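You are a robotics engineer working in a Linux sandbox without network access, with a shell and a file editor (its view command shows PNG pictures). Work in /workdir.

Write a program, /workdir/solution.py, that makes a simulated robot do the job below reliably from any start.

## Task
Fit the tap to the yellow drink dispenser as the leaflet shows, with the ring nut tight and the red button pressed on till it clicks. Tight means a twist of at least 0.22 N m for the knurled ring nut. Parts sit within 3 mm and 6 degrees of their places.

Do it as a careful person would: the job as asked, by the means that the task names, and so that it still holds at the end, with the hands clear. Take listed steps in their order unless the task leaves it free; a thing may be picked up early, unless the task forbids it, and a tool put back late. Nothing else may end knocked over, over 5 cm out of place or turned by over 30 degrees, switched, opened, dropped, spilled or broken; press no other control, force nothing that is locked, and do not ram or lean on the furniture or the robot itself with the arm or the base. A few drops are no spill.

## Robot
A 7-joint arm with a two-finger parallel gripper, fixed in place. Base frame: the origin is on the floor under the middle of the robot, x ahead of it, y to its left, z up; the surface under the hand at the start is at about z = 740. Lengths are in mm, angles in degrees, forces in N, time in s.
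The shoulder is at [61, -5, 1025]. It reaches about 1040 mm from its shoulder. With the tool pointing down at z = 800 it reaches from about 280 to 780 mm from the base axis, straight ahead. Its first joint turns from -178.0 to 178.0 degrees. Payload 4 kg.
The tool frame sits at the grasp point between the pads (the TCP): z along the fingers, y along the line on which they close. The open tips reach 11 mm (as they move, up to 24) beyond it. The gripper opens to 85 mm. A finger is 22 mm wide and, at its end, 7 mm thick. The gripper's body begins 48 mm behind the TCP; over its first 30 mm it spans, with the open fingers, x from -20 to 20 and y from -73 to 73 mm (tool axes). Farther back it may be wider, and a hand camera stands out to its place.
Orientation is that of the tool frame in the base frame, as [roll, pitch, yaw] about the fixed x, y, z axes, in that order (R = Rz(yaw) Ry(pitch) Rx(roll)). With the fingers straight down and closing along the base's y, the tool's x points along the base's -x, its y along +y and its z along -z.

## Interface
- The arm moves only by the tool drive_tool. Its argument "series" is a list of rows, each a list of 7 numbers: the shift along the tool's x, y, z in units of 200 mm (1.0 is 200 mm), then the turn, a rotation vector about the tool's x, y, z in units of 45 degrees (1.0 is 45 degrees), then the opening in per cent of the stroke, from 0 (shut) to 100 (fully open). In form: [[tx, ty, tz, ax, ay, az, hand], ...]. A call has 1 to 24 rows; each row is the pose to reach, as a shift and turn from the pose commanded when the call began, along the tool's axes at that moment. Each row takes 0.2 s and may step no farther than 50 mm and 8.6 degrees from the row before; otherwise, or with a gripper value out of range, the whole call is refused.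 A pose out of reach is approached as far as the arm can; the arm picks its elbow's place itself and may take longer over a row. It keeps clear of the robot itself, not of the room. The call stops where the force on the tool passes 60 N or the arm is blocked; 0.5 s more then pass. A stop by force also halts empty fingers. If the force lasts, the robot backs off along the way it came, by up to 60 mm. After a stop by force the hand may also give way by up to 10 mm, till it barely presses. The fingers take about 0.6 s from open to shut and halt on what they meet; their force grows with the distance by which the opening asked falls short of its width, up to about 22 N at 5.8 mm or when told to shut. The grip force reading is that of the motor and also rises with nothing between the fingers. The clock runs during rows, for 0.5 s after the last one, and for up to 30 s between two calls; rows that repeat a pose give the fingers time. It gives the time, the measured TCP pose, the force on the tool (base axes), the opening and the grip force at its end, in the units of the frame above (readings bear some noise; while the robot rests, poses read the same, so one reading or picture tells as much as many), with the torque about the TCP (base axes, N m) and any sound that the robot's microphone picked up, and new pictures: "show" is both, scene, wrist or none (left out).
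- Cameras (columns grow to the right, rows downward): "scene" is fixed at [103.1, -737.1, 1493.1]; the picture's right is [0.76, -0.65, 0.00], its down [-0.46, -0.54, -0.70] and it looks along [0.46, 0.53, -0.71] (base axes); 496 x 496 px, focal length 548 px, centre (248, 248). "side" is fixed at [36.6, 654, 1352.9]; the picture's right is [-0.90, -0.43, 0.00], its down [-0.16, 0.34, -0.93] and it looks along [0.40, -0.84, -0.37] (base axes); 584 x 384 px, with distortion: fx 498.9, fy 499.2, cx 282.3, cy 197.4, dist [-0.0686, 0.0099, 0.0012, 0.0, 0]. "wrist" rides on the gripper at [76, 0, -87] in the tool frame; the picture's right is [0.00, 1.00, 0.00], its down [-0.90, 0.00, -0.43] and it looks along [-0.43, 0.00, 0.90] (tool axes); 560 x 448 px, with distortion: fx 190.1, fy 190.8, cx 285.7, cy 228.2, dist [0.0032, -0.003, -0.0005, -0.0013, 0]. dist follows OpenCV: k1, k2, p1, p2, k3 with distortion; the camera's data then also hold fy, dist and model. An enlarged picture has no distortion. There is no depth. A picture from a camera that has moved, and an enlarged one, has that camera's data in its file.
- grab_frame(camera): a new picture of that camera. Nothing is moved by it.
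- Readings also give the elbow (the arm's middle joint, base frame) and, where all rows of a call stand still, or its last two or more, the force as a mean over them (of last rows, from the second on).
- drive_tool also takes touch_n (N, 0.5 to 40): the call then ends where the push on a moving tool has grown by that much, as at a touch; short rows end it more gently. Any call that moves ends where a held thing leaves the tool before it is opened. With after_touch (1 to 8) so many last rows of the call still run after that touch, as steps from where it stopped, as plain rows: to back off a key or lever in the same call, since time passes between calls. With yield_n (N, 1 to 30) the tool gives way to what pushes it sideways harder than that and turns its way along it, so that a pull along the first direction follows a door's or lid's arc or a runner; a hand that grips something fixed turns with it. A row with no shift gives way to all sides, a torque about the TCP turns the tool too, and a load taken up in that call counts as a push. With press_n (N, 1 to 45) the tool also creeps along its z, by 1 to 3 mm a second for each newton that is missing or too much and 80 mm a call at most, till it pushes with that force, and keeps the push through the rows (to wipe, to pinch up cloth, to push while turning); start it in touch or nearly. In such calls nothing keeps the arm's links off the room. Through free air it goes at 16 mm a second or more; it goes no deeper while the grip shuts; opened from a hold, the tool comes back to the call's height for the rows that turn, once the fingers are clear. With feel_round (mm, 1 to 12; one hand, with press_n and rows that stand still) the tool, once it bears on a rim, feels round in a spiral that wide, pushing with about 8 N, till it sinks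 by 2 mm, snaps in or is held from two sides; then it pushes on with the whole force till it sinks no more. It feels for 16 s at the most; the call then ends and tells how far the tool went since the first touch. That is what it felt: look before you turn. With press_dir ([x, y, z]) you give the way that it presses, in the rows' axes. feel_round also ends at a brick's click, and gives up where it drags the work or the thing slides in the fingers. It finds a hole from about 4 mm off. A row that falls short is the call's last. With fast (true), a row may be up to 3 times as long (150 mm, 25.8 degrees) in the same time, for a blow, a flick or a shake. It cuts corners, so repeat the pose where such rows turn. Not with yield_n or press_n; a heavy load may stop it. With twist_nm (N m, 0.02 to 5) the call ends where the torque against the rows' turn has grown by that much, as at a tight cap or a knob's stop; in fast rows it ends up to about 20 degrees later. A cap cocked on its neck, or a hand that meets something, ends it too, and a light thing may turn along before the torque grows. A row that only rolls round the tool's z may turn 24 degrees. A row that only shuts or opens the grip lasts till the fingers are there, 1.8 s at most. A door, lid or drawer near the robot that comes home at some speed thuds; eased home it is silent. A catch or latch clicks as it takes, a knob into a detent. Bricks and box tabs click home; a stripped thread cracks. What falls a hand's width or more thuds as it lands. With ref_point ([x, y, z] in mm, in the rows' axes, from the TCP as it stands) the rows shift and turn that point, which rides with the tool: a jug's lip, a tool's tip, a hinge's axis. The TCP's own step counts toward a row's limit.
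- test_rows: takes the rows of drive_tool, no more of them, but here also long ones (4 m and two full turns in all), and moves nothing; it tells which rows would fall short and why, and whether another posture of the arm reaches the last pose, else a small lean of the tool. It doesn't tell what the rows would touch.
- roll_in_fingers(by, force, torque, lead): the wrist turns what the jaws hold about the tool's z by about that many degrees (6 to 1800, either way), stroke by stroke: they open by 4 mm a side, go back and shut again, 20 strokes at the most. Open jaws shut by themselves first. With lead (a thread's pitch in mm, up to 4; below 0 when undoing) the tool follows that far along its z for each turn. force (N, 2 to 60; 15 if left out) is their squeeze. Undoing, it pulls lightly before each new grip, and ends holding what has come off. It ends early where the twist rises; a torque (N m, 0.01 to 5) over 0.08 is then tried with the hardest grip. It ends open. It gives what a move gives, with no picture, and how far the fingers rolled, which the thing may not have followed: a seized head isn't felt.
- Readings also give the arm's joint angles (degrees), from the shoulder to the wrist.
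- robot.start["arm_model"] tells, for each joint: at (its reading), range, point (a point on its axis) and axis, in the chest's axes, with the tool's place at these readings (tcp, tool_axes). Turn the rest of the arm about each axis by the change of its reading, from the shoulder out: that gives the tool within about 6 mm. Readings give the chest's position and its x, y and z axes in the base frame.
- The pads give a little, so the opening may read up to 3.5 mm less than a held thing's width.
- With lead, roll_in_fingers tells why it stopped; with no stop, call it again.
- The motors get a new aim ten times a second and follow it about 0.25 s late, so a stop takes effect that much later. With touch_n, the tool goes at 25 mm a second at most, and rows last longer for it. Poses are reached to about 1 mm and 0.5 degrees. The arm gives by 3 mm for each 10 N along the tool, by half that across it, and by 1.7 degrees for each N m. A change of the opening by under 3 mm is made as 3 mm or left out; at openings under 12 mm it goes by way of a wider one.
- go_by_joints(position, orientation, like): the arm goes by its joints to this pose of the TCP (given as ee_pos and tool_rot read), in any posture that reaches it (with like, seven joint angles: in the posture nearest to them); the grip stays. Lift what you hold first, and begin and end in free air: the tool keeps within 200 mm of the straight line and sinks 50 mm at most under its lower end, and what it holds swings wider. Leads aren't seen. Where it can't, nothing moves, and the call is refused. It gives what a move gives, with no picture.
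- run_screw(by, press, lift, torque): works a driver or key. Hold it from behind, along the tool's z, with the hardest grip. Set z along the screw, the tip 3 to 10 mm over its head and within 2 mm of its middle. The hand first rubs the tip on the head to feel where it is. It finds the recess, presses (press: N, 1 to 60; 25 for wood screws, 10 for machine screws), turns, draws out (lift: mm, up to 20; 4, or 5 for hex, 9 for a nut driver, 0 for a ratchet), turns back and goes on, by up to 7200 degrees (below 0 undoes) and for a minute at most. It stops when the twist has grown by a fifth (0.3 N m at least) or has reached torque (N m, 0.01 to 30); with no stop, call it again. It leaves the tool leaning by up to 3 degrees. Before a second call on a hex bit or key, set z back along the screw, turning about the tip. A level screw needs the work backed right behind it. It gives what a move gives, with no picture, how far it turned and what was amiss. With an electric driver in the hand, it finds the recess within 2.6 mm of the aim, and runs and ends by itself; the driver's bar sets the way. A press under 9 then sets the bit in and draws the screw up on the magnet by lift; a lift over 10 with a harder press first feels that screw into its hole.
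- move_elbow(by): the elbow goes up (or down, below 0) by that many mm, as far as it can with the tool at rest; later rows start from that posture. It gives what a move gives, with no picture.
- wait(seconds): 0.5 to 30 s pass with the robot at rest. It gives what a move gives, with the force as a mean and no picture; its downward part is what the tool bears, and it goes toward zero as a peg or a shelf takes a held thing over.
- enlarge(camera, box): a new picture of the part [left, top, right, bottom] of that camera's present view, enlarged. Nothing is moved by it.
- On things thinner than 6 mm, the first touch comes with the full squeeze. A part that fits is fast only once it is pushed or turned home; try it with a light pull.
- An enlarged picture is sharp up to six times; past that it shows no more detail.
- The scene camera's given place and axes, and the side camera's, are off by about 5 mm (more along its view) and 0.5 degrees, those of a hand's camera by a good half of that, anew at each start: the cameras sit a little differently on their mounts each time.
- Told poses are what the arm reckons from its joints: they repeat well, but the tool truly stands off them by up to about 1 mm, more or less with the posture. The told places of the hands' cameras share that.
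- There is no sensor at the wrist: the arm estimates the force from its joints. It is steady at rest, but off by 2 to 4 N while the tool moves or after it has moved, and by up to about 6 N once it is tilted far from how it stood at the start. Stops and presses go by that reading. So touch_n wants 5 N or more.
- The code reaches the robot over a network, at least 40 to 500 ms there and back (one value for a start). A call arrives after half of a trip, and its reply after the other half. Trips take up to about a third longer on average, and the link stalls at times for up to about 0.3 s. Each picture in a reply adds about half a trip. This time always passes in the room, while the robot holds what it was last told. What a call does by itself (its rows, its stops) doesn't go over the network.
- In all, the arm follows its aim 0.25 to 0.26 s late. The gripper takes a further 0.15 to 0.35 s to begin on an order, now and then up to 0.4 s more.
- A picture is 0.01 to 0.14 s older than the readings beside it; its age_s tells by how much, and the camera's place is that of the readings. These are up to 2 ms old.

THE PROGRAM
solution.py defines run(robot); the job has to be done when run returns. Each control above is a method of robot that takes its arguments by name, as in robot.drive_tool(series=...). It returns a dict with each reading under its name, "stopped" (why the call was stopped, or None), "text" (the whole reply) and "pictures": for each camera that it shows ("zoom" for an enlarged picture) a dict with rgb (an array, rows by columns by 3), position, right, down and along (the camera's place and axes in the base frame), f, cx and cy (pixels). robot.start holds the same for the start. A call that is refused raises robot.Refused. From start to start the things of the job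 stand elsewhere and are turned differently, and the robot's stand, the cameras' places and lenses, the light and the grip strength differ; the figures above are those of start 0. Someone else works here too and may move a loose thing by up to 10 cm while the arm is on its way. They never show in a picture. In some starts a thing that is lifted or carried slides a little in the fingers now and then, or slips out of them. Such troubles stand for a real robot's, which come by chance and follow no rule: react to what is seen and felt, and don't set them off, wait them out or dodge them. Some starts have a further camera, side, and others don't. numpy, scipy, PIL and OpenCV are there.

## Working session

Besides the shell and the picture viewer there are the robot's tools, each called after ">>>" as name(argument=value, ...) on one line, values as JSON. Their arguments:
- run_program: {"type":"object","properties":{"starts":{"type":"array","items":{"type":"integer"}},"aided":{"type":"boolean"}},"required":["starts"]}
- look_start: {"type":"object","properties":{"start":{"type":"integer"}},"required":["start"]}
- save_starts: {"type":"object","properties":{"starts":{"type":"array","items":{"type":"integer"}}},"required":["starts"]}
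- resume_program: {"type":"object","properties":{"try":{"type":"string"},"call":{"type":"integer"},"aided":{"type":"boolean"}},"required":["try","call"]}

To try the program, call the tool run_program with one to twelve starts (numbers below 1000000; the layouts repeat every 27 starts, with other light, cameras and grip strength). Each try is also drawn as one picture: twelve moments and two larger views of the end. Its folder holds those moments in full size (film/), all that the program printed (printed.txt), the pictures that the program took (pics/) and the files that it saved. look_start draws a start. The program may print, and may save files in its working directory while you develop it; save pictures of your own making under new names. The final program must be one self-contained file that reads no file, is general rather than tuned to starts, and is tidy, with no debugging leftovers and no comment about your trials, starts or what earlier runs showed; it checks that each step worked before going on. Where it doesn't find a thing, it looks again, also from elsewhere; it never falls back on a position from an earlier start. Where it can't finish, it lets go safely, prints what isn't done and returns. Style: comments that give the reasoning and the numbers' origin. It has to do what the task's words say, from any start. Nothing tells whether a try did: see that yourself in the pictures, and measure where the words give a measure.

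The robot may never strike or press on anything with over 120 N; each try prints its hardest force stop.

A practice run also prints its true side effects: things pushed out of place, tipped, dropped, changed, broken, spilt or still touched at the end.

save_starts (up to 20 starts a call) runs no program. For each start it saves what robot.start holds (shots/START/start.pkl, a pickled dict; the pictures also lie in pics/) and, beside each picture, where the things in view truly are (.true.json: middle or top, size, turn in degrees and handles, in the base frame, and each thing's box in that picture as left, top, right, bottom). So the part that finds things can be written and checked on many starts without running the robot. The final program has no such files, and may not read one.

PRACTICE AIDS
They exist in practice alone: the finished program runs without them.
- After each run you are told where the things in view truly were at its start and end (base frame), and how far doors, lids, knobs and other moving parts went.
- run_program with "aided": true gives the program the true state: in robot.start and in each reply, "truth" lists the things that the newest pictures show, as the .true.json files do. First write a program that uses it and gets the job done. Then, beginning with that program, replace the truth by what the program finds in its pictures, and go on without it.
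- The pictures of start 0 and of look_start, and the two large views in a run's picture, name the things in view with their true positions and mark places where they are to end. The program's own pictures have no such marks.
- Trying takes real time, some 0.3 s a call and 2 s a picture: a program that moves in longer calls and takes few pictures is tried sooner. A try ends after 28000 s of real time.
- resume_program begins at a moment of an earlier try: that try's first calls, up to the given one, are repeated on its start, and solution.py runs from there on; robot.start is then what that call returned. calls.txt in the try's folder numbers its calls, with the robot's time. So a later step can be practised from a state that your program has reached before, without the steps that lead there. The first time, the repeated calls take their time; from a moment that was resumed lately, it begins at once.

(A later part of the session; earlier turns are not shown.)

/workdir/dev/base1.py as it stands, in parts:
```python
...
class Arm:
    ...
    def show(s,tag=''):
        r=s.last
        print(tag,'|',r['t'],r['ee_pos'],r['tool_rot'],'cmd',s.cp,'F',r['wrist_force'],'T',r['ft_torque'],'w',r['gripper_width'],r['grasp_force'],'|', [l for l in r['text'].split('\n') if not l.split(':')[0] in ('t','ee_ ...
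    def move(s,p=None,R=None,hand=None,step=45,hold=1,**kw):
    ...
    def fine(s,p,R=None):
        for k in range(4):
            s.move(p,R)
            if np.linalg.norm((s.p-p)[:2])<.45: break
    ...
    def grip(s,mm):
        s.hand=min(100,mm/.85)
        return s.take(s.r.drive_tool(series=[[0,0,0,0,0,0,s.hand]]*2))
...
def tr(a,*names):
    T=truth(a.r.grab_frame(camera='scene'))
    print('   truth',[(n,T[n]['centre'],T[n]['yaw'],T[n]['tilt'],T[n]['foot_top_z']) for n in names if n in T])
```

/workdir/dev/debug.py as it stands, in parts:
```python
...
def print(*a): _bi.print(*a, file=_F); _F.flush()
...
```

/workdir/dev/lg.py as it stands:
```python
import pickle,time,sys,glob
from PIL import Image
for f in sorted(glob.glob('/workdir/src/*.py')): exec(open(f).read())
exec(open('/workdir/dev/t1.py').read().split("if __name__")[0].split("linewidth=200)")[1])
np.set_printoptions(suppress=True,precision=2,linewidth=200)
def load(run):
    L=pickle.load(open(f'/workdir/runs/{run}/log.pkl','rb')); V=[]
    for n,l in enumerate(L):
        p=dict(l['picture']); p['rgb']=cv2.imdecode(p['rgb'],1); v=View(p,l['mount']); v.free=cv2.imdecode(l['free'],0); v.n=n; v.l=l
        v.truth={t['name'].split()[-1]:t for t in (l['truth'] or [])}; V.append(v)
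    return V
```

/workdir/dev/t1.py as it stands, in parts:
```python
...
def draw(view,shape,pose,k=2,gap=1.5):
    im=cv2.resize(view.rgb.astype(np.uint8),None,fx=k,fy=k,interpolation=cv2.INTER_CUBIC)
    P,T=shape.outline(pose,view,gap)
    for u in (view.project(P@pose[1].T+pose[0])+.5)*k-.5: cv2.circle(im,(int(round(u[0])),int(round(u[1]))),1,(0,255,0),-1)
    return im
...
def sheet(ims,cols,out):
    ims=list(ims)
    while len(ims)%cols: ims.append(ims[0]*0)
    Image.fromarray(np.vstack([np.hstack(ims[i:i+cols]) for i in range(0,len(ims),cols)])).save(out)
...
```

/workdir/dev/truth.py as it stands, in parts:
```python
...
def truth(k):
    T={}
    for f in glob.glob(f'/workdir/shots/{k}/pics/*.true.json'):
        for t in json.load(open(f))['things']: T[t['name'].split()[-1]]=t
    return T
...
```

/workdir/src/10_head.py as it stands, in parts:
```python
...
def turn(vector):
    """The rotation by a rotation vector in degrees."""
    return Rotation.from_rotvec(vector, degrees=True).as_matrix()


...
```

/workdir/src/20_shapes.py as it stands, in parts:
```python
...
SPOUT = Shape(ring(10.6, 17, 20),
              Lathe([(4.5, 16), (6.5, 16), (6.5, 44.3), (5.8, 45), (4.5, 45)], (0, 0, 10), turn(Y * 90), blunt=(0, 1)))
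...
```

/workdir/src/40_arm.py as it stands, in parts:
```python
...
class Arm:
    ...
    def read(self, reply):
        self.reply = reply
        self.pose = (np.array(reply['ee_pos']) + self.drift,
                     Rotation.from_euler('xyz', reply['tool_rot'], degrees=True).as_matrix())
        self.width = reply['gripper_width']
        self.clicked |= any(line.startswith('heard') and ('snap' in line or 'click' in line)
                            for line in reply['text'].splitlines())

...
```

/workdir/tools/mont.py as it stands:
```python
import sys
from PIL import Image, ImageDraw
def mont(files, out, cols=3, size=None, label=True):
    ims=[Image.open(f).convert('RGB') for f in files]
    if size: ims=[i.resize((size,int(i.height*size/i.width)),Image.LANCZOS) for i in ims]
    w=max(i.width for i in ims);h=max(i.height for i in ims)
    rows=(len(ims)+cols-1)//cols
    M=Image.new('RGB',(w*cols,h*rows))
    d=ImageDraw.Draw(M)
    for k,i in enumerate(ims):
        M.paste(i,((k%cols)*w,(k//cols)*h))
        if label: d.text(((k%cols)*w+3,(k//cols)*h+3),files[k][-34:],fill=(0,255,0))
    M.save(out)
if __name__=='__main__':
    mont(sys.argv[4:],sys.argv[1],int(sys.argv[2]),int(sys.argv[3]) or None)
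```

```bash
cd /workdir && for k in 5 10; do awk '/> place button/{f=1} f' runs/019_start$k/trace.txt | cut -c1-210 | tail -22; done
```

```text
  < inspect True [-0.03 -0.05 32.04] axis [-0.  0. -1.] x [-0.98 -0.21  0.  ] n 6
      #301 drive 2 472.6 [244.7, -547.2, 983.8] [-179.9, 0.1, -68.1] F [0.9, -1.5, 0.1] Tz 0.12 w 26.4 29.9 j7 8.0
      #302 drive 2 473.7 [243.9, -546.7, 985.0] [179.8, 0.5, -67.6] F [0.6, -1.7, 1.0] Tz -0.16 w 26.4 30.1 j7 8.3
      #303 drive 2 474.7 [244.8, -546.6, 985.2] [179.7, -0.3, -67.6] F [0.4, -1.8, 0.9] Tz -0.05 w 26.4 29.9 j7 8.3
      #304 drive 2 475.7 [244.5, -546.6, 983.6] [179.8, 0.5, -67.6] F [0.6, -1.8, 0.8] Tz -0.06 w 26.4 29.8 j7 8.2
      #305 drive 9 478.1 [244.1, -546.6, 964.3] [179.8, -0.3, -67.6] F [0.0, -1.3, 5.0] Tz -0.02 w 26.4 29.9 j7 8.5
  < place True
  > let_go button #305
      #306 drive 2 479.6 [244.3, -546.3, 962.4] [179.8, -0.3, -67.6] F [0.0, -1.4, 1.7] Tz -0.01 w 35.5 0.0 j7 8.5 heard: snap
  < let_go None
  > seated button #306
      #307 drive 4 481.0 [244.8, -546.7, 994.8] [179.8, -0.3, -67.6] F [-0.1, -1.7, 0.3] Tz -0.07 w 35.5 0.0 j7 8.2
      #308 drive 2 482.6 [244.9, -546.7, 994.7] [179.8, -0.3, -67.6] F [0.1, -1.8, 0.2] Tz -0.1 w 70.3 0.2 j7 8.2
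      #310 drive 3 484.1 [218.1, -481.9, 993.8] [179.8, -0.2, -67.6] F [0.2, -1.2, 0.7] Tz -0.01 w 70.3 0.0 j7 8.9
  > measure_stub #311
    fit 63 stub 0.68 [ 244.32 -547.75  939.63] tilt 0.0 yaw -89.7
  < measure_stub True [ 244.32 -547.75  939.63] -89.7 
    fit 62 button 0.96 [ 244.39 -547.76  932.87] tilt 0.0 yaw -89.7
  < seated True
  < fit_part None
      #312 drive 2 486.6 [218.2, -481.8, 1027.7] [179.8, -0.2, -67.7] F [1.3, -1.0, -0.5] Tz -0.12 w 70.3 0.1 j7 8.7
done True
    fit 64 button 0.65 [ 321.32 -552.87  956.19] tilt 1.4 yaw 98.5
  < inspect True [ 0.26 -0.11 32.05] axis [-0.03  0.   -1.  ] x [-0.98 -0.21  0.02] n 6
      #309 drive 2 525.9 [321.8, -552.6, 984.8] [179.9, 1.2, -69.6] F [0.4, -0.4, 0.9] Tz 0.0 w 26.3 42.8 j7 -0.5
      #310 drive 2 527.0 [321.8, -552.7, 984.5] [-180.0, 1.7, -69.1] F [0.6, 0.9, 1.8] Tz 0.0 w 26.3 43.3 j7 0.0
      #311 drive 2 528.1 [321.7, -552.7, 984.8] [179.9, 1.7, -69.1] F [0.4, 0.7, 1.8] Tz 0.01 w 26.3 42.6 j7 0.0
      #312 drive 9 530.6 [321.0, -552.8, 965.0] [179.9, 1.1, -69.6] F [0.3, 1.4, 5.2] Tz 0.18 w 26.3 42.9 j7 -0.2
  < place True
  > let_go button #312
      #313 drive 2 531.9 [321.0, -552.8, 962.9] [179.9, 1.1, -69.6] F [2.5, 1.7, 1.2] Tz 0.2 w 35.3 0.1 j7 -0.2 heard: snap
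  < let_go None
  > seated button #313
      #314 drive 4 533.4 [320.5, -552.8, 995.5] [179.9, 1.0, -69.6] F [3.0, 0.0, 0.6] Tz 0.04 w 35.3 0.0 j7 -0.4
      #315 drive 2 534.9 [320.6, -552.8, 995.4] [179.9, 1.1, -69.6] F [3.0, 0.0, 0.5] Tz 0.04 w 70.6 0.0 j7 -0.4
      #317 drive 3 536.5 [296.1, -487.6, 995.7] [179.9, 1.0, -69.6] F [0.3, -0.7, 0.6] Tz 0.07 w 70.6 0.0 j7 -0.2
  > measure_stub #318
    fit 66 stub 0.62 [ 321.35 -552.33  939.87] tilt 0.0 yaw -51.2
  < measure_stub True [ 321.35 -552.33  939.87] -51.2 
    fit 65 button 0.93 [ 321.37 -552.38  932.86] tilt 0.0 yaw -51.2
  < seated True
  < fit_part None
      #319 drive 2 539.1 [296.3, -487.0, 1029.4] [179.9, 1.0, -69.6] F [3.1, 0.9, 0.5] Tz -0.07 w 70.6 0.0 j7 -0.6
done True
```

```bash
cd /workdir && for k in 0 2 3 5 8 9 10 11 13; do grep -E '^    fit .* (button|stub)' runs/019_start$k/trace.txt | tail -2 | cut -c1-60 | tr '\n' ' '; echo; done; grep -B8 -A14 '#277 ' runs/019_start5/trace.txt | cut -c1-200; echo; tail -32 runs/019_start7/trace.txt | head -20 | cut -c1-220
```

```text
    fit 71 stub 0.68 [ 588.05 -248.48  940.6 ] tilt 0.0 yaw      fit 70 button 0.96 [ 588.1  -248.56  933.92] tilt 0.0 ya 
    fit 59 stub 0.70 [ 535.1  -248.21  940.1 ] tilt 0.0 yaw      fit 58 button 0.95 [ 535.09 -248.24  932.58] tilt 0.0 ya 
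    fit 59 stub 0.63 [ 286.71 -473.13  940.63] tilt 0.0 yaw      fit 58 button 0.96 [ 286.75 -473.2   934.46] tilt 0.0 ya 
    fit 63 stub 0.68 [ 244.32 -547.75  939.63] tilt 0.0 yaw      fit 62 button 0.96 [ 244.39 -547.76  932.87] tilt 0.0 ya 
    fit 65 stub 0.80 [ 281.18 -307.83  939.77] tilt 0.0 yaw      fit 64 button 0.94 [ 281.19 -307.95  934.05] tilt 0.0 ya 
    fit 57 stub 0.76 [ 517.39 -129.13  940.5 ] tilt 0.0 yaw      fit 56 button 0.95 [ 517.68 -129.24  934.35] tilt 0.0 ya 
    fit 66 stub 0.62 [ 321.35 -552.33  939.87] tilt 0.0 yaw      fit 65 button 0.93 [ 321.37 -552.38  932.86] tilt 0.0 ya 
    fit 68 stub 0.81 [ 375.31 -114.93  939.93] tilt 0.0 yaw      fit 67 button 0.95 [ 375.42 -115.02  933.27] tilt 0.0 ya 
    fit 57 stub 0.72 [ 250.18 -367.17  939.74] tilt 0.0 yaw      fit 56 button 0.96 [ 250.3  -367.21  933.13] tilt 0.0 ya 
  < choose_grasp (224, 0)
      #270 drive 2 422.4 [191.6, -676.7, 796.2] [180.0, 0.1, -136.3] F [1.1, -1.4, 0.3] Tz -0.08 w 38.9 0.0 j7 -48.5
      #271 drive 2 423.4 [191.9, -676.8, 796.0] [180.0, 0.1, -135.8] F [0.9, -1.1, -0.1] Tz -0.21 w 38.9 0.0 j7 -48.1
      #272 drive 2 424.4 [192.0, -676.9, 796.4] [180.0, 0.1, -135.8] F [1.0, -1.2, -0.2] Tz -0.17 w 38.9 0.0 j7 -48.2
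      #273 drive 2 425.5 [192.0, -676.9, 796.3] [180.0, 0.1, -136.3] F [0.8, -1.2, -0.3] Tz -0.02 w 38.9 0.1 j7 -48.6
      #274 drive 7 427.5 [192.5, -676.6, 779.5] [180.0, 0.1, -136.3] F [-0.7, -1.3, -0.3] Tz -0.1 w 38.9 0.0 j7 -48.4
      #275 drive 2 429.0 [193.1, -677.3, 779.7] [-179.8, -0.2, -136.0] F [-0.1, -1.4, 0.4] Tz -0.19 w 26.8 29.8 j7 -48.1
      #276 drive 3 430.2 [192.1, -677.1, 794.9] [-179.9, -0.2, -136.0] F [0.9, -1.3, -1.1] Tz 0.02 w 26.8 30.0 j7 -48.4
      #277 drive 7 432.2 [193.3, -676.8, 1028.2] [-174.3, -4.0, -136.3] F [0.9, -1.1, -0.1] Tz -0.05 w 16.3 2.8 j7 -52.4 heard: thud
  > inspect button #277
  < inspect False
  < pick False
      #278 drive 8 435.2 [120.1, -635.9, 1039.6] [179.9, -0.3, -169.1] F [0.6, -1.6, -0.1] Tz 0.0 w 85.2 0.1 j7 -78.0
    fit 55 button 0.89 [ 205.08 -692.16  739.63] tilt 0.0 yaw 0.0
    fit 55 button 0.90 [ 201.71 -691.33  747.63] tilt 0.0 yaw 0.0
    fit 55 holder 0.87 [ 137.81 -730.4   739.63] tilt 0.0 yaw 0.0
    fit 55 holder 0.82 [ 135.94 -728.58  747.63] tilt 0.0 yaw 0.0
  > pick button #279
  > choose_grasp button #279
  < choose_grasp (192, 0)
      #280 drive 6 439.5 [203.5, -690.4, 1027.1] [-170.6, -0.3, -168.0] F [-0.4, -0.9, 0.5] Tz -0.11 w 39.6 0.0 j7 -84.4
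      #281 drive 20 446.4 [202.1, -690.6, 873.0] [-178.2, 0.0, -167.9] F [1.2, -1.6, 0.3] Tz -0.12 w 39.6 0.2 j7 -82.6
      #282 drive 6 448.8 [202.3, -690.5, 833.9] [-179.8, -0.1, -167.9] F [1.0, -1.0, 0.7] Tz -0.02 w 39.6 0.0 j7 -82.8

  > place seal #49
      #50 drive 17 99.5 [225.2, -426.1, 976.5] [-179.9, -0.4, -79.1] F [-1.5, 0.9, -1.1] Tz 0.29 w 32.6 3.0 j7 -13.5
  > inspect seal #50
    fit 18 seal 0.85 [ 225.61 -425.84  947.97] tilt 0.3 yaw 104.8
  < inspect True [-0.3   0.01 28.9 ] axis [ 0.01  0.   -1.  ] x [-1.    0.07 -0.01] n 1
  > measure_stub #52
    fit 19 stub 0.63 [ 236.89 -486.73  940.5 ] tilt 0.0 yaw -104.8
  < measure_stub True [ 236.89 -486.73  940.5 ] -104.8 
      #53 drive 3 102.9 [236.9, -486.4, 975.1] [179.9, -0.8, -79.1] F [-0.9, 0.4, -1.6] Tz 0.16 w 31.1 0.1 j7 -12.2
      #54 drive 2 103.6 [236.9, -486.4, 975.2] [179.9, -0.8, -79.2] F [-1.0, 0.4, -1.6] Tz 0.18 w 31.1 0.0 j7 -12.2 stopped in row 1: the held thing left the tool; the commanded pose is now the measured one
  > inspect seal #54
    fit 20 seal 0.13 [ 237.99 -486.27  935.5 ] tilt 10.6 yaw 104.6
    fit 20 seal 0.41 [ 238.26 -491.5   908.36] tilt 47.8 yaw 106.3
    fit 20 seal 0.32 [ 240.62 -501.17  934.59] tilt 18.1 yaw 104.7
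    fit 20 seal 0.13 [ 256.57 -480.48  941.52] tilt 22.9 yaw 104.9
    fit 20 seal 0.28 [ 240.03 -498.27  928.83] tilt 27.8 yaw 105.0
  < inspect False
  < place False
Traceback (most recent call last):
  File "solution.py", line 1172, in run
```

```bash
cd /workdir && awk '/> fit_part spout/{f=1} f' runs/019_start12/trace.txt | grep -v '^    fit' | cut -c1-190 | sed -n '12,75p'
```

```text
      #100 drive 2 207.6 [163.6, -617.7, 775.4] [-179.9, 0.0, -87.9] F [0.4, -1.6, -1.2] Tz 0.03 w 34.0 30.7 j7 19.2
      #101 drive 3 208.9 [163.4, -617.4, 790.3] [-179.9, 0.0, -87.8] F [0.8, -1.6, -2.0] Tz -0.09 w 34.0 30.7 j7 18.8
      #102 drive 7 210.9 [163.8, -616.8, 1027.9] [-179.9, 0.0, -87.8] F [0.1, -1.9, -1.9] Tz 0.02 w 34.0 31.3 j7 7.8
  > inspect spout #102
  < inspect True [-0.66  0.19 27.94] axis [ 0. -0. -1.] x [-1.   -0.06 -0.  ] n 4
  < pick True
  > place spout #103
      #104 drive 12 214.6 [292.0, -336.4, 979.5] [-179.8, -0.1, -54.4] F [0.9, -2.6, -2.3] Tz -0.24 w 32.9 30.6 j7 23.4
  > inspect spout #104
  < inspect True [-0.42  0.03 27.92] axis [-0. -0. -1.] x [-1.   -0.07  0.  ] n 5
  > measure_stub #106
  < measure_stub True [ 326.5  -387.4   939.77] 121.7 
      #107 drive 3 216.8 [327.4, -387.6, 973.3] [180.0, 0.1, -53.9] F [0.8, -0.5, -2.6] Tz 0.08 w 32.9 30.6 j7 25.1
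      #108 drive 2 217.9 [327.4, -387.4, 973.3] [179.9, 0.1, -54.4] F [0.5, -0.8, -2.3] Tz 0.06 w 32.9 31.3 j7 24.7
      #109 drive 2 218.9 [326.1, -387.6, 973.1] [179.9, 0.1, -54.4] F [0.2, -0.3, -2.3] Tz 0.02 w 32.9 30.2 j7 24.8
      #110 drive 2 220.0 [327.2, -387.3, 973.0] [-179.8, 0.0, -54.0] F [0.3, -1.0, -2.4] Tz 0.12 w 32.9 30.5 j7 25.3
  > inspect spout #110
  < inspect True [-0.44  0.08 27.82] axis [-0. -0. -1.] x [-1.   -0.08  0.  ] n 6
      #112 drive 2 221.7 [327.3, -388.4, 970.8] [-179.8, 0.0, -54.0] F [-0.2, -1.4, -1.7] Tz 0.06 w 32.9 31.1 j7 25.4
      #113 drive 2 222.8 [327.3, -388.4, 971.0] [-179.8, 0.0, -54.0] F [-0.3, -1.3, -1.7] Tz 0.07 w 32.9 30.9 j7 25.4
      #114 drive 2 223.8 [327.1, -387.5, 970.6] [-180.0, 0.7, -54.0] F [0.5, -1.9, -2.7] Tz 0.07 w 32.9 31.1 j7 25.2
      #115 drive 2 224.8 [326.9, -387.9, 970.8] [-179.8, -0.1, -54.0] F [0.4, -2.1, -2.1] Tz 0.04 w 32.9 31.0 j7 25.4
      #116 drive 18 228.8 [326.7, -388.3, 930.5] [-179.6, 0.2, -53.8] F [0.0, -1.7, -2.4] Tz 0.05 w 32.9 30.6 j7 28.3 stopped in row 17: the force on the tool changed by as much as was asked
      #117 drive 5 230.4 [326.5, -388.1, 928.2] [-179.9, 0.5, -53.3] F [0.4, -1.4, -2.5] Tz 0.16 w 32.9 30.6 j7 28.4 stopped in row 5: the force on the tool changed by as much as was asked; 
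      #118 drive 4 231.8 [326.6, -388.0, 928.1] [-179.8, 0.5, -53.6] F [1.2, -1.3, -2.2] Tz 0.06 w 32.9 30.5 j7 28.2 stopped in row 4: the force on the tool changed by as much as was asked; 
      #119 drive 6 233.7 [327.2, -387.9, 974.0] [-179.9, 0.4, -54.1] F [0.5, -1.3, -2.5] Tz 0.09 w 32.9 30.3 j7 25.0
      #120 drive 7 235.7 [290.8, -338.4, 979.6] [-179.9, 0.4, -54.1] F [0.3, -0.5, -2.3] Tz 0.12 w 32.9 30.8 j7 23.5
  > inspect spout #120
  < inspect True [-0.93  0.08 27.29] axis [ 0.01 -0.   -1.  ] x [-1.   -0.08 -0.01] n 7
  > measure_stub #122
  < measure_stub True [ 326.48 -387.03  939.77] 121.7 
      #123 drive 3 238.0 [327.0, -387.9, 972.6] [-179.9, -0.2, -53.7] F [0.9, -0.4, -2.0] Tz 0.07 w 32.9 30.8 j7 25.1
  > inspect spout #123
  < inspect True [-0.95  0.08 27.27] axis [ 0.01 -0.   -1.  ] x [-1.   -0.08 -0.01] n 8
      #125 drive 2 239.5 [327.0, -387.6, 970.2] [179.9, -0.6, -53.7] F [0.9, -1.0, -2.4] Tz 0.11 w 32.9 30.4 j7 25.1
      #126 drive 18 243.6 [326.1, -387.8, 928.6] [-179.7, -0.8, -53.7] F [1.0, -0.8, -2.0] Tz 0.04 w 32.9 30.6 j7 28.4 stopped in row 17: the force on the tool changed by as much as was aske
      #127 drive 4 244.9 [326.4, -387.5, 928.0] [-179.6, -0.6, -53.4] F [0.4, -0.7, -2.8] Tz -0.02 w 32.9 30.5 j7 28.6 stopped in row 4: the force on the tool changed by as much as was asked
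      #128 drive 4 246.3 [326.5, -387.4, 927.6] [-179.6, -0.7, -53.3] F [1.4, -1.2, -2.0] Tz 0.12 w 32.9 30.8 j7 28.7 stopped in row 4: the force on the tool changed by as much as was asked;
      #129 drive 6 248.2 [327.5, -387.9, 973.0] [180.0, -0.5, -53.9] F [0.8, -0.2, -3.2] Tz -0.1 w 32.9 30.8 j7 24.8
      #130 drive 7 250.2 [289.9, -337.7, 978.6] [180.0, -0.4, -53.9] F [0.3, -0.4, -1.7] Tz -0.05 w 32.9 31.2 j7 23.3
  > inspect spout #130
  < inspect True [-0.82  0.16 26.94] axis [ 0.09 -0.   -1.  ] x [-0.99 -0.08 -0.09] n 1
  > measure_stub #132
  < measure_stub True [ 326.28 -387.11  939.77] 121.7 
      #133 drive 3 252.6 [325.8, -386.3, 971.8] [-179.6, -5.0, -53.7] F [0.5, -1.3, -2.2] Tz 0.01 w 32.9 30.6 j7 25.8
      #134 drive 2 253.6 [325.7, -386.1, 973.0] [-179.6, -5.0, -53.7] F [1.1, -1.5, -2.6] Tz 0.04 w 32.9 30.8 j7 25.7
      #135 drive 2 254.6 [325.7, -385.9, 972.6] [-179.9, -5.4, -53.6] F [1.2, -1.5, -2.9] Tz 0.11 w 32.9 31.1 j7 25.5
  > inspect spout #135
  < inspect True [-1.15  0.15 26.93] axis [ 0.1  -0.   -0.99] x [-0.99 -0.08 -0.09] n 2
      #137 drive 2 256.2 [325.7, -385.7, 969.9] [-179.9, -5.4, -53.6] F [1.2, -1.0, -2.9] Tz 0.08 w 32.9 30.8 j7 25.7
      #138 drive 18 260.1 [325.0, -386.5, 928.7] [-179.8, -5.2, -53.2] F [1.2, -1.2, -3.5] Tz -0.04 w 32.9 30.8 j7 29.6 stopped in row 17: the force on the tool changed by as much as was ask
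      #139 drive 4 261.6 [325.4, -386.5, 927.5] [179.9, -5.5, -53.0] F [1.4, -0.7, -2.3] Tz 0.12 w 32.9 30.7 j7 29.6 stopped in row 4: the force on the tool changed by as much as was asked; 
      #140 drive 4 263.1 [325.1, -386.4, 926.5] [-179.9, -5.4, -52.8] F [0.7, -0.8, -1.9] Tz 0.21 w 32.9 31.1 j7 29.9 stopped in row 4: the force on the tool changed by as much as was asked;
      #141 drive 6 264.9 [325.8, -386.1, 973.1] [-179.9, -5.6, -53.4] F [1.0, -1.3, -2.7] Tz -0.01 w 32.9 30.8 j7 25.7
      #142 drive 7 266.9 [288.7, -335.9, 978.9] [180.0, -5.5, -53.4] F [0.6, -1.3, -1.7] Tz -0.01 w 32.9 30.9 j7 22.7
  > inspect spout #142
  < inspect True [-1.35  0.09 26.79] axis [ 0.11 -0.   -0.99] x [-0.99 -0.09 -0.11] n 3
  > measure_stub #144
  < measure_stub True [ 326.16 -387.1   939.77] 121.7 
      #145 drive 3 269.4 [325.7, -385.7, 971.8] [-180.0, -6.5, -53.4] F [0.0, -0.9, -2.9] Tz -0.08 w 32.9 30.4 j7 25.6
      #146 drive 2 270.4 [325.6, -385.6, 972.0] [179.9, -6.5, -53.4] F [0.0, -0.9, -2.8] Tz -0.08 w 32.9 30.7 j7 25.6
  > inspect spout #146
  < inspect True [-1.47  0.39 26.68] axis [ 0.12 -0.   -0.99] x [-0.99 -0.08 -0.12] n 4
      #148 drive 2 272.0 [325.5, -385.7, 969.9] [-179.7, -6.7, -53.5] F [0.9, -1.8, -1.3] Tz -0.04 w 32.9 30.9 j7 26.1
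```

```bash
cd /workdir && cat > /tmp/a.py <<'E'
exec(open('/workdir/dev/lg.py').read())
import re
V=load('019_start12'); tr=open('/workdir/runs/019_start12/trace.txt').read()
F=re.findall(r'> inspect spout #\d+\n    fit (\d+) spout (\S+) \[(.*?)\] tilt (\S+) yaw (\S+)',tr)
ims=[]
for n,s,p,t,y in F[:6]:
    v=V[int(n)]; print(n,s,p,y,v.truth['spout']['yaw'],v.truth['spout']['tilt'])
    pose=(np.array(p.split(),float),turn(Z*float(y)))
    ims.append(draw(v,SPOUT,pose,k=1,gap=3))
sheet(ims,3,'/tmp/o.png')
E
python /tmp/a.py
```

```text
34 0.77  162.97 -616.4  1000.29 88.5 89.0 0
35 0.68  291.76 -336.67  952.38 119.9 111.0 1
37 0.67  326.6  -386.99  945.33 120.5 111.0 1
38 0.69  290.4  -337.49  952.54 120.3 111.0 4
40 0.65  326.24 -387.44  945.57 121.3 112.0 3
41 0.70  289.18 -337.17  951.82 121.4 112.0 5
```

View /tmp/o.png

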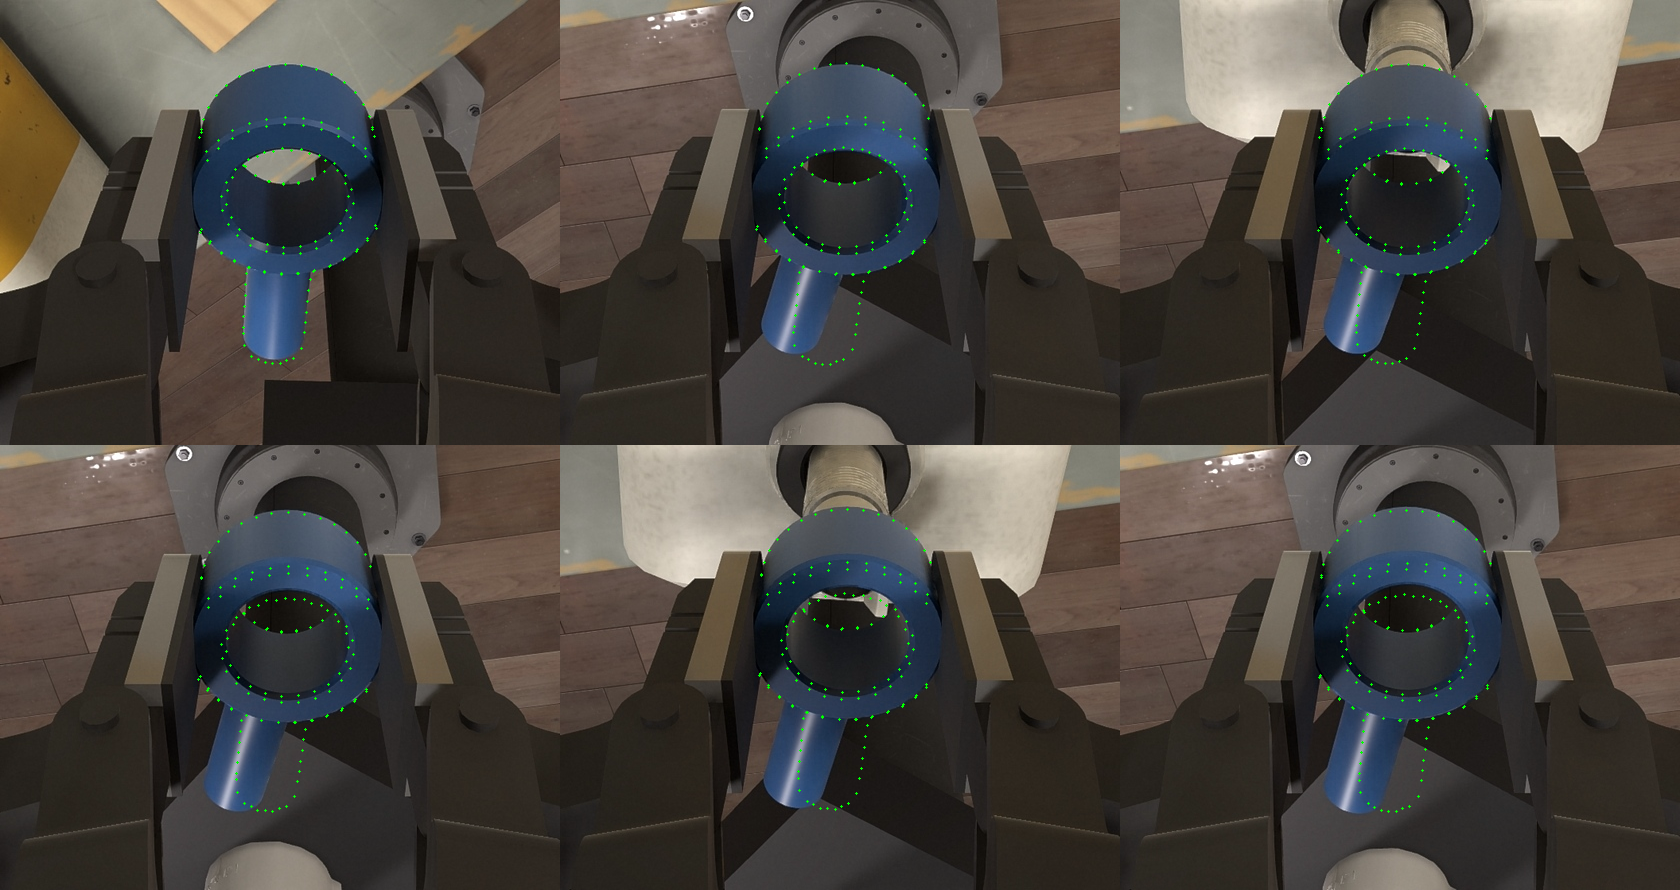

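```bash
cd /workdir && cat > dev/e10.py <<'E'
def run(robot):
    a=Arm(robot); a.hand=70/.85; a.show('start'); tr(a,'button','stem','nut')
    P=np.array([244.4,-547.2,1000.]); a.move(P); a.grip(0)
    for f in (8,15,22):
        a.fine(P-[0,0,13]); a.move(P-[0,0,45],step=1.5,touch_n=f); a.show('press %d'%f); a.move(P-[0,0,13]); a.show('up'); tr(a,'button','stem','nut')
    a.move(P); a.grip(70)
    print(truth(a.r.grab_frame(camera='wrist')))
E
cat dev/base1.py dev/e10.py > solution.py
```

```text
(no output)
```

>>> resume_program(try="019_start5", call=311, aided=true)

```text
start 5: the program ran to its end; ended at 514 s after 24 calls; force stops 0; side effects: none; picture: runs/020_start5/film.png
truly, at the start (base frame, mm): drink dispenser middle [322.0, -486.0, 840.0], turned -89.0 degrees; tap seal middle [107.0, -590.0, 752.0], turned -136.0 degrees; tap spout middle [133.0, -648.0, 758.0], turned -136.0 degrees; valve stem middle [74.0, -766.0, 760.0], turned 31.0 degrees; knurled ring nut middle [3.0, -709.0, 747.0], turned -90.0 degrees; tap button middle [192.0, -678.0, 759.0], turned -136.0 degrees
truly, at the end (base frame, mm): drink dispenser middle [244.0, -462.0, 840.0], turned -90.0 degrees; tap seal middle [244.0, -548.0, 891.0], turned -30.0 degrees; tap spout middle [244.0, -561.0, 905.0], turned -90.0 degrees; valve stem middle [244.0, -547.0, 930.0], turned -84.0 degrees; knurled ring nut middle [244.0, -547.0, 922.0], turned 21.0 degrees; tap button middle [244.0, -547.0, 945.0], turned 43.0 degrees; tap parts board middle [123.0, -660.0, 752.0], turned -136.0 degrees; dispenser leaflet middle [486.0, -754.0, 873.0], turned -133.0 degrees
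915.0, 929.0])]
press 15 | 500.0 [244.9, -547.2, 980.3] [179.8, -0.4, -67.6] cmd [ 244.9 -547.2  980.3] F [0.8, -1.2, 1.3] T [0.28, 0.09, -0.04] w 0.0 24.5 | ["stopped in row 13: the force on the tool changed by as much as was asked; the commanded pose now lies on the row's line, as far along as the tool got"]
up | 501.0 [243.3, -547.6, 986.7] [179.8, -0.4, -67.6] cmd [ 243.96 -547.36  986.88] F [0.9, -1.2, 0.0] T [0.25, 0.15, -0.19] w 0.0 24.0 | []
   truth [('button', [244.0, -547.0, 945.0], 43.0, 0, [933.0, 956.0]), ('stem', [244.0, -547.0, 930.0], -84.0, 0, [910.0, 950.0]), ('nut', [244.0, -547.0, 922.0], 21.0, 0, [915.0, 929.0])]
press 22 | 509.3 [244.8, -547.7, 980.3] [179.9, -0.3, -67.5] cmd [ 244.8 -547.7  980.3] F [1.1, -1.4, 1.6] T [0.4, 0.12, -0.04] w 0.0 24.3 | ["stopped in row 17: the force on the tool changed by as much as was asked; the commanded pose now lies on the row's line, as far along as the tool got"]
up | 510.3 [244.3, -546.6, 986.7] [179.9, -0.4, -67.5] cmd [ 244.36 -546.96  986.88] F [1.7, -1.8, 0.0] T [0.29, 0.2, -0.06] w 0.0 24.1 | []
   truth [('button', [244.0, -547.0, 945.0], 43.0, 0, [933.0, 956.0]), ('stem', [244.0, -547.0, 930.0], -84.0, 0, [910.0, 950.0]), ('nut', [244.0, -547.0, 922.0], 21.0, 0, [915.0, 929.0])]
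{'dispenser': {'name': 'drink dispenser', 'centre': [244.0, -462.0, 840.0], 'size': [274.0, 144.0, 200.0], 'yaw': -90.0, 'tilt': 0, 'foot_top_z': [740.0, 940.0]}, 'seal': {'name': 'tap seal', 'centre': [244.0, -548.0, 891.0], 'size': [36.0, 36.0, 8.0], 'yaw': -30.0, 'tilt': 0, 'foot_top_z': [887.0, 895.0]}, 'spout': {'name': 'tap spout', 'centre': [244.0, -561.0, 905.0], 'size': [62.0, 34.0, 20.0], 'yaw': -90.0, 'tilt': 0, 'foot_top_z': [895.0, 915.0]}, 'stem': {'name': 'valve stem', 'centre': [244.0, -547.0, 930.0], 'size': [15.0, 15.0, 40.0], 'yaw': -84.0, 'tilt': 0, 'foot_top_z': [910.0, 950.0]}, 'nut': {'name': 'knurled ring nut', 'centre': [244.0, -547.0, 922.0], 'size': [36.0, 36.0, 14.0], 'yaw': 21.0, 'tilt': 0, 'foot_top_z': [915.0, 929.0]}, 'button': {'name': 'tap button', 'centre': [244.0, -547.0, 945.0], 'size': [27.0, 27.0, 23.0], 'yaw': 43.0, 'tilt': 0, 'foot_top_z': [933.0, 956.0]}, 'board': {'name': 'tap parts board', 'centre': [123.0, -660.0, 752.0], 'size': [150.0, 190.0, 24.0], 'yaw': -136.0, 'tilt': 0, 'foot_top_z': [740.0, 764.0]}, 'leaflet': {'name': 'dispenser leaflet', 'centre': [486.0, -754.0, 873.0], 'size': [420.0, 193.0, 265.0], 'yaw': -133.0, 'tilt': 0, 'foot_top_z': [740.0, 1005.0]}}
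```

```bash
cd /workdir && cat > dev/e10.py <<'E'
def run(robot):
    a=Arm(robot); a.hand=40/.85
    P=np.array([244.4,-547.2,1000.]); a.move(P); a.fine(P-[0,0,35],); a.grip(0); a.show('grip')
    for k in range(5):
        a.move(a.cp+[0,0,1.5]); print(a.p,a.F); tr(a,'button','dispenser')
E
cat dev/base1.py dev/e10.py > solution.py
```

```text
(no output)
```

>>> resume_program(try="019_start5", call=311, aided=true)

```text
start 5: the program ran to its end; ended at 494 s after 13 calls; force stops 0; side effects: tap button is still touched; picture: runs/021_start5/film.png
truly, at the start (base frame, mm): drink dispenser middle [322.0, -486.0, 840.0], turned -89.0 degrees; tap seal middle [107.0, -590.0, 752.0], turned -136.0 degrees; tap spout middle [133.0, -648.0, 758.0], turned -136.0 degrees; valve stem middle [74.0, -766.0, 760.0], turned 31.0 degrees; knurled ring nut middle [3.0, -709.0, 747.0], turned -90.0 degrees; tap button middle [192.0, -678.0, 759.0], turned -136.0 degrees
truly, at the end (base frame, mm): drink dispenser middle [244.0, -462.0, 840.0], turned -90.0 degrees; tap seal middle [244.0, -548.0, 891.0], turned -30.0 degrees; tap spout middle [244.0, -561.0, 905.0], turned -90.0 degrees; knurled ring nut middle [244.0, -547.0, 922.0], turned 21.0 degrees; tap button middle [244.0, -548.0, 952.0], turned 42.0 degrees; tap parts board middle [123.0, -660.0, 752.0], turned -136.0 degrees; dispenser leaflet middle [486.0, -754.0, 873.0], turned -133.0 degrees
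grip | 488.0 [244.4, -546.8, 966.0] [179.9, -0.2, -67.6] cmd [ 244.36 -547.04  964.84] F [0.9, -0.7, -0.4] T [0.17, -0.01, -0.03] w 26.4 29.5 | []
[ 244.3 -546.9  965.9] [ 0.5 -1.  -2.9]
   truth [('button', [244.0, -547.0, 945.0], 42.0, 0, [933.0, 957.0]), ('dispenser', [244.0, -462.0, 840.0], -90.0, 0, [740.0, 940.0])]
[ 244.4 -546.9  966. ] [ 0.3 -0.8 -5.9]
   truth [('button', [244.0, -547.0, 945.0], 42.0, 0, [933.0, 957.0]), ('dispenser', [244.0, -462.0, 840.0], -90.0, 0, [740.0, 940.0])]
[ 244.4 -547.5  970.6] [ 1.3 -0.1 -0.5]
   truth [('button', [244.0, -548.0, 950.0], 42.0, 0, [938.0, 961.0]), ('dispenser', [244.0, -462.0, 840.0], -90.0, 0, [740.0, 940.0])]
[ 244.3 -547.5  971. ] [ 1.1 -0.3 -0.8]
   truth [('button', [244.0, -548.0, 950.0], 42.0, 0, [939.0, 962.0]), ('dispenser', [244.0, -462.0, 840.0], -90.0, 0, [740.0, 940.0])]
[ 244.4 -547.3  973.2] [ 1.1  0.2 -0.7]
   truth [('button', [244.0, -548.0, 952.0], 42.0, 0, [940.0, 964.0]), ('dispenser', [244.0, -462.0, 840.0], -90.0, 0, [740.0, 940.0])]
```

```bash
cd /workdir && ls shots/2/pics; python tools/mont.py /tmp/o.png 4 420 $(for k in 0 1 2 3 5 6 7 8 9 10 12 13; do ls shots/$k/pics/*scene*.png | head -1; done)
```

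```text
000_scene.json
000_scene.png
000_scene.true.json
000_side.json
000_side.png
000_side.true.json
000_wrist.json
000_wrist.png
000_wrist.true.json
```

View /tmp/o.png

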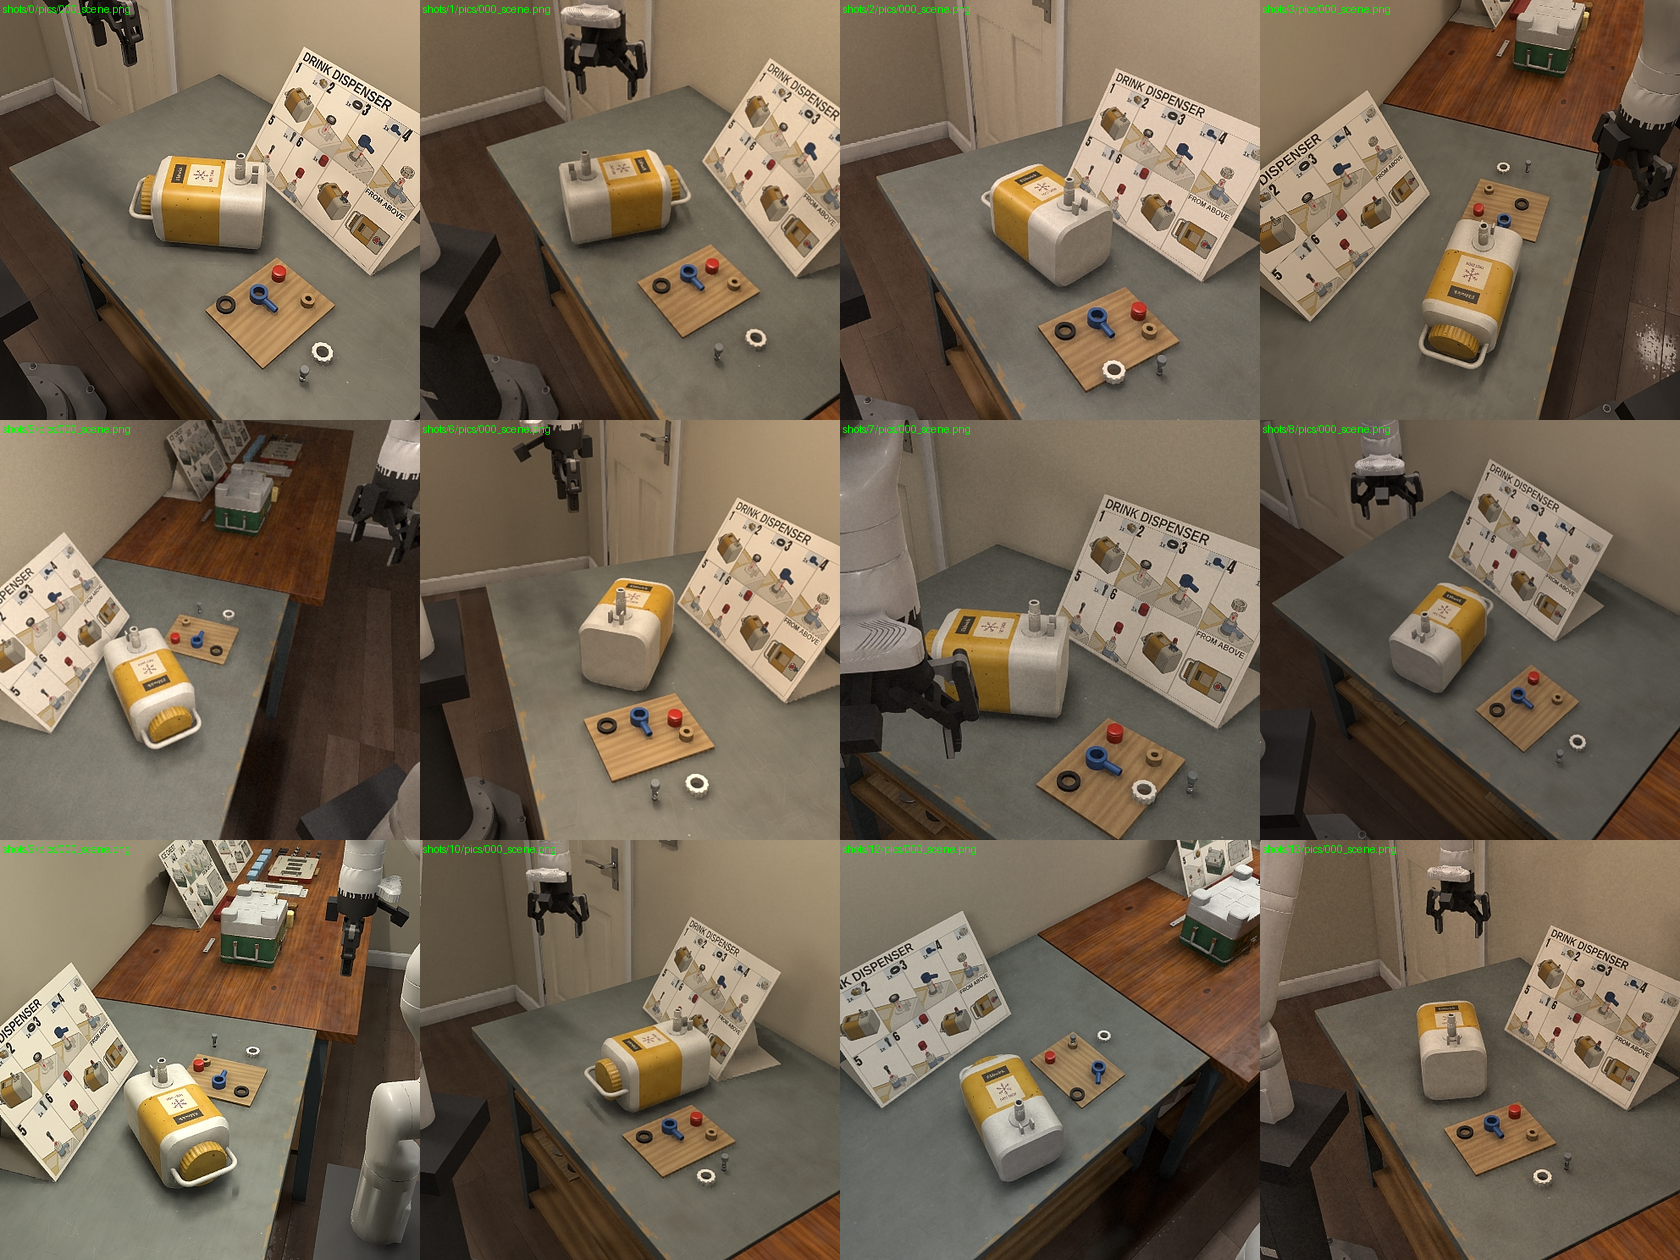

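```bash
cd /workdir; for r in 017_start4 019_start5 019_start8 019_start11 019_start0 019_start10; do echo "== $r"; grep -E '< (calibrate|find_disp|pick False|place False)|> survey|> find_disp' runs/$r/trace.txt | cut -c1-100 | tr '\n' ';' | sed 's/  */ /g'; echo; done; sed -n '/> calibrate/,/< calibrate/p' runs/019_start5/trace.txt | head -12 | cut -c1-150; for p in seal spout nut stem button; do echo $p $(cat runs/019_*/trace.txt | grep -B1 '< seated' | grep "fit .* $p" | awk '{print $4}'); done; echo stub $(cat runs/019_*/trace.txt | grep "fit .* stub" | awk '{print $4}' | sort | head -20)
```

```text
== 017_start4
 > find_dispenser #0; < find_dispenser None [ 344.4 -497.31 940. ] -75.8 ; < calibrate False [ 344.4 -497.31 940. ] -75.8 [0. 0. 0. 0. 0. 0.]; > find_dispenser #9; < find_dispenser None [ 385.79 -432.71 940. ] -75.8 ; < calibrate True [ 382.32 -433.68 940.33] -75.8 [ 2.98 1.78 -0.87 -0.03 0.02 0.07]; > survey #34; > survey #277;
== 019_start5
 > find_dispenser #0; < find_dispenser None [ 326.39 -571.15 940. ] -88.7 ; < calibrate False [ 326.39 -571.15 940. ] -88.7 [0. 0. 0. 0. 0. 0.]; > find_dispenser #9; < find_dispenser None [ 245.66 -546.7 940. ] -89.2 ; < calibrate True [ 242.49 -547.13 939.63] -89.2 [ 1.77 -0.16 3.68 0.2 0.24 0.07]; > survey #34; > survey #262; < pick False;
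== 019_start8
 > find_dispenser #0; < find_dispenser None [ 265.26 -400.01 940. ] 146.2 ; < calibrate False [ 265.26 -400.01 940. ] 146.2 [0. 0. 0. 0. 0. 0.]; > find_dispenser #9; < find_dispenser None [ 282.76 -307.18 940. ] 142.2 ; < calibrate True [ 281.12 -307.69 939.77] 142.2 [-0.11 -0.99 -2.52 -0.23 0.3 -0. ]; > survey #34;
== 019_start11
 > find_dispenser #0; < find_dispenser None [ 443.82 -179.13 940. ] -80.5 ; < calibrate False [ 443.3 -176.83 939.97] -80.0 [0. 0. 0. 0. 0. 0.]; > find_dispenser #25; < find_dispenser None [ 370.8 -115.28 939.97] -81.3 ; < calibrate True [ 374.38 -114.98 939.93] -81.0 [-0.55 -2.96 3.23 0.22 0.38 -0.19]; > survey #50; > survey #262;
== 019_start0
 > find_dispenser #0; < find_dispenser None [ 586.55 -248.59 940. ] -46.8 ; < calibrate True [ 587.37 -247.2 940.6 ] -47.3 [-2.25 2.24 -0.39 0.4 0.03 0.09]; > survey #25; < pick False;
== 019_start10
 > find_dispenser #0; < find_dispenser None [ 325.46 -552.18 940. ] -48.8 ; < calibrate False [ 325.46 -552.18 940. ] -48.8 [0. 0. 0. 0. 0. 0.]; > find_dispenser #9; < find_dispenser None [ 324.94 -552.19 940. ] -48.7 ; < calibrate True [ 322.24 -550.81 939.87] -47.0 [-1.28 -0.67 7.11 0.19 0.15 0.7 ]; > survey #34; < pick False;
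  > calibrate #7
      #8 drive 6 9.7 [326.2, -570.4, 983.5] [-180.0, 0.2, -65.1] F [-0.2, -0.3, -0.3] Tz 0.0 w 60.0 0.0 j7 5.2
  > measure_stub #9
  < measure_stub False [ 326.39 -571.15  940.  ] -88.7 
  < calibrate False [ 326.39 -571.15  940.  ] -88.7 [0. 0. 0. 0. 0. 0.]
  > calibrate #16
      #17 drive 6 19.8 [244.8, -545.8, 983.0] [-179.8, 0.4, -71.0] F [-0.1, -0.7, 0.9] Tz 0.05 w 60.0 0.1 j7 2.8
  > measure_stub #18
  < measure_stub True [ 244.65 -546.02  940.  ] -89.2 
      #19 drive 2 22.4 [244.9, -545.7, 983.3] [-179.8, 0.4, -71.3] F [0.0, -0.7, 0.6] Tz 0.0 w 0.0 24.4 j7 2.5
      #20 drive 13 25.1 [244.3, -545.2, 963.9] [-179.9, 0.1, -71.3] F [0.8, -0.7, 1.4] Tz -0.14 w 0.0 24.3 j7 2.7 stopped in row 10: the force on the 
      #21 drive 2 26.1 [243.8, -545.3, 981.9] [179.8, 0.4, -71.3] F [1.0, -1.3, -0.2] Tz -0.03 w 0.0 24.6 j7 2.5
seal 0.90 0.80 0.88 0.90 0.87 0.87 0.86 0.91 0.88 0.94
spout 0.85 0.83 0.87 0.78 0.86 0.87 0.88 0.89 0.86
nut 0.74 0.72 0.80 0.75 0.74 0.74 0.79 0.73 0.79
stem 0.80 0.80 0.75 0.86 0.85 0.78 0.85 0.77 0.79
button 0.96 0.93 0.95 0.96 0.95 0.96 0.96 0.94 0.95
stub 0.53 0.55 0.56 0.57 0.57 0.58 0.58 0.59 0.59 0.60 0.60 0.60 0.60 0.60 0.60 0.60 0.61 0.61 0.61 0.61
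```

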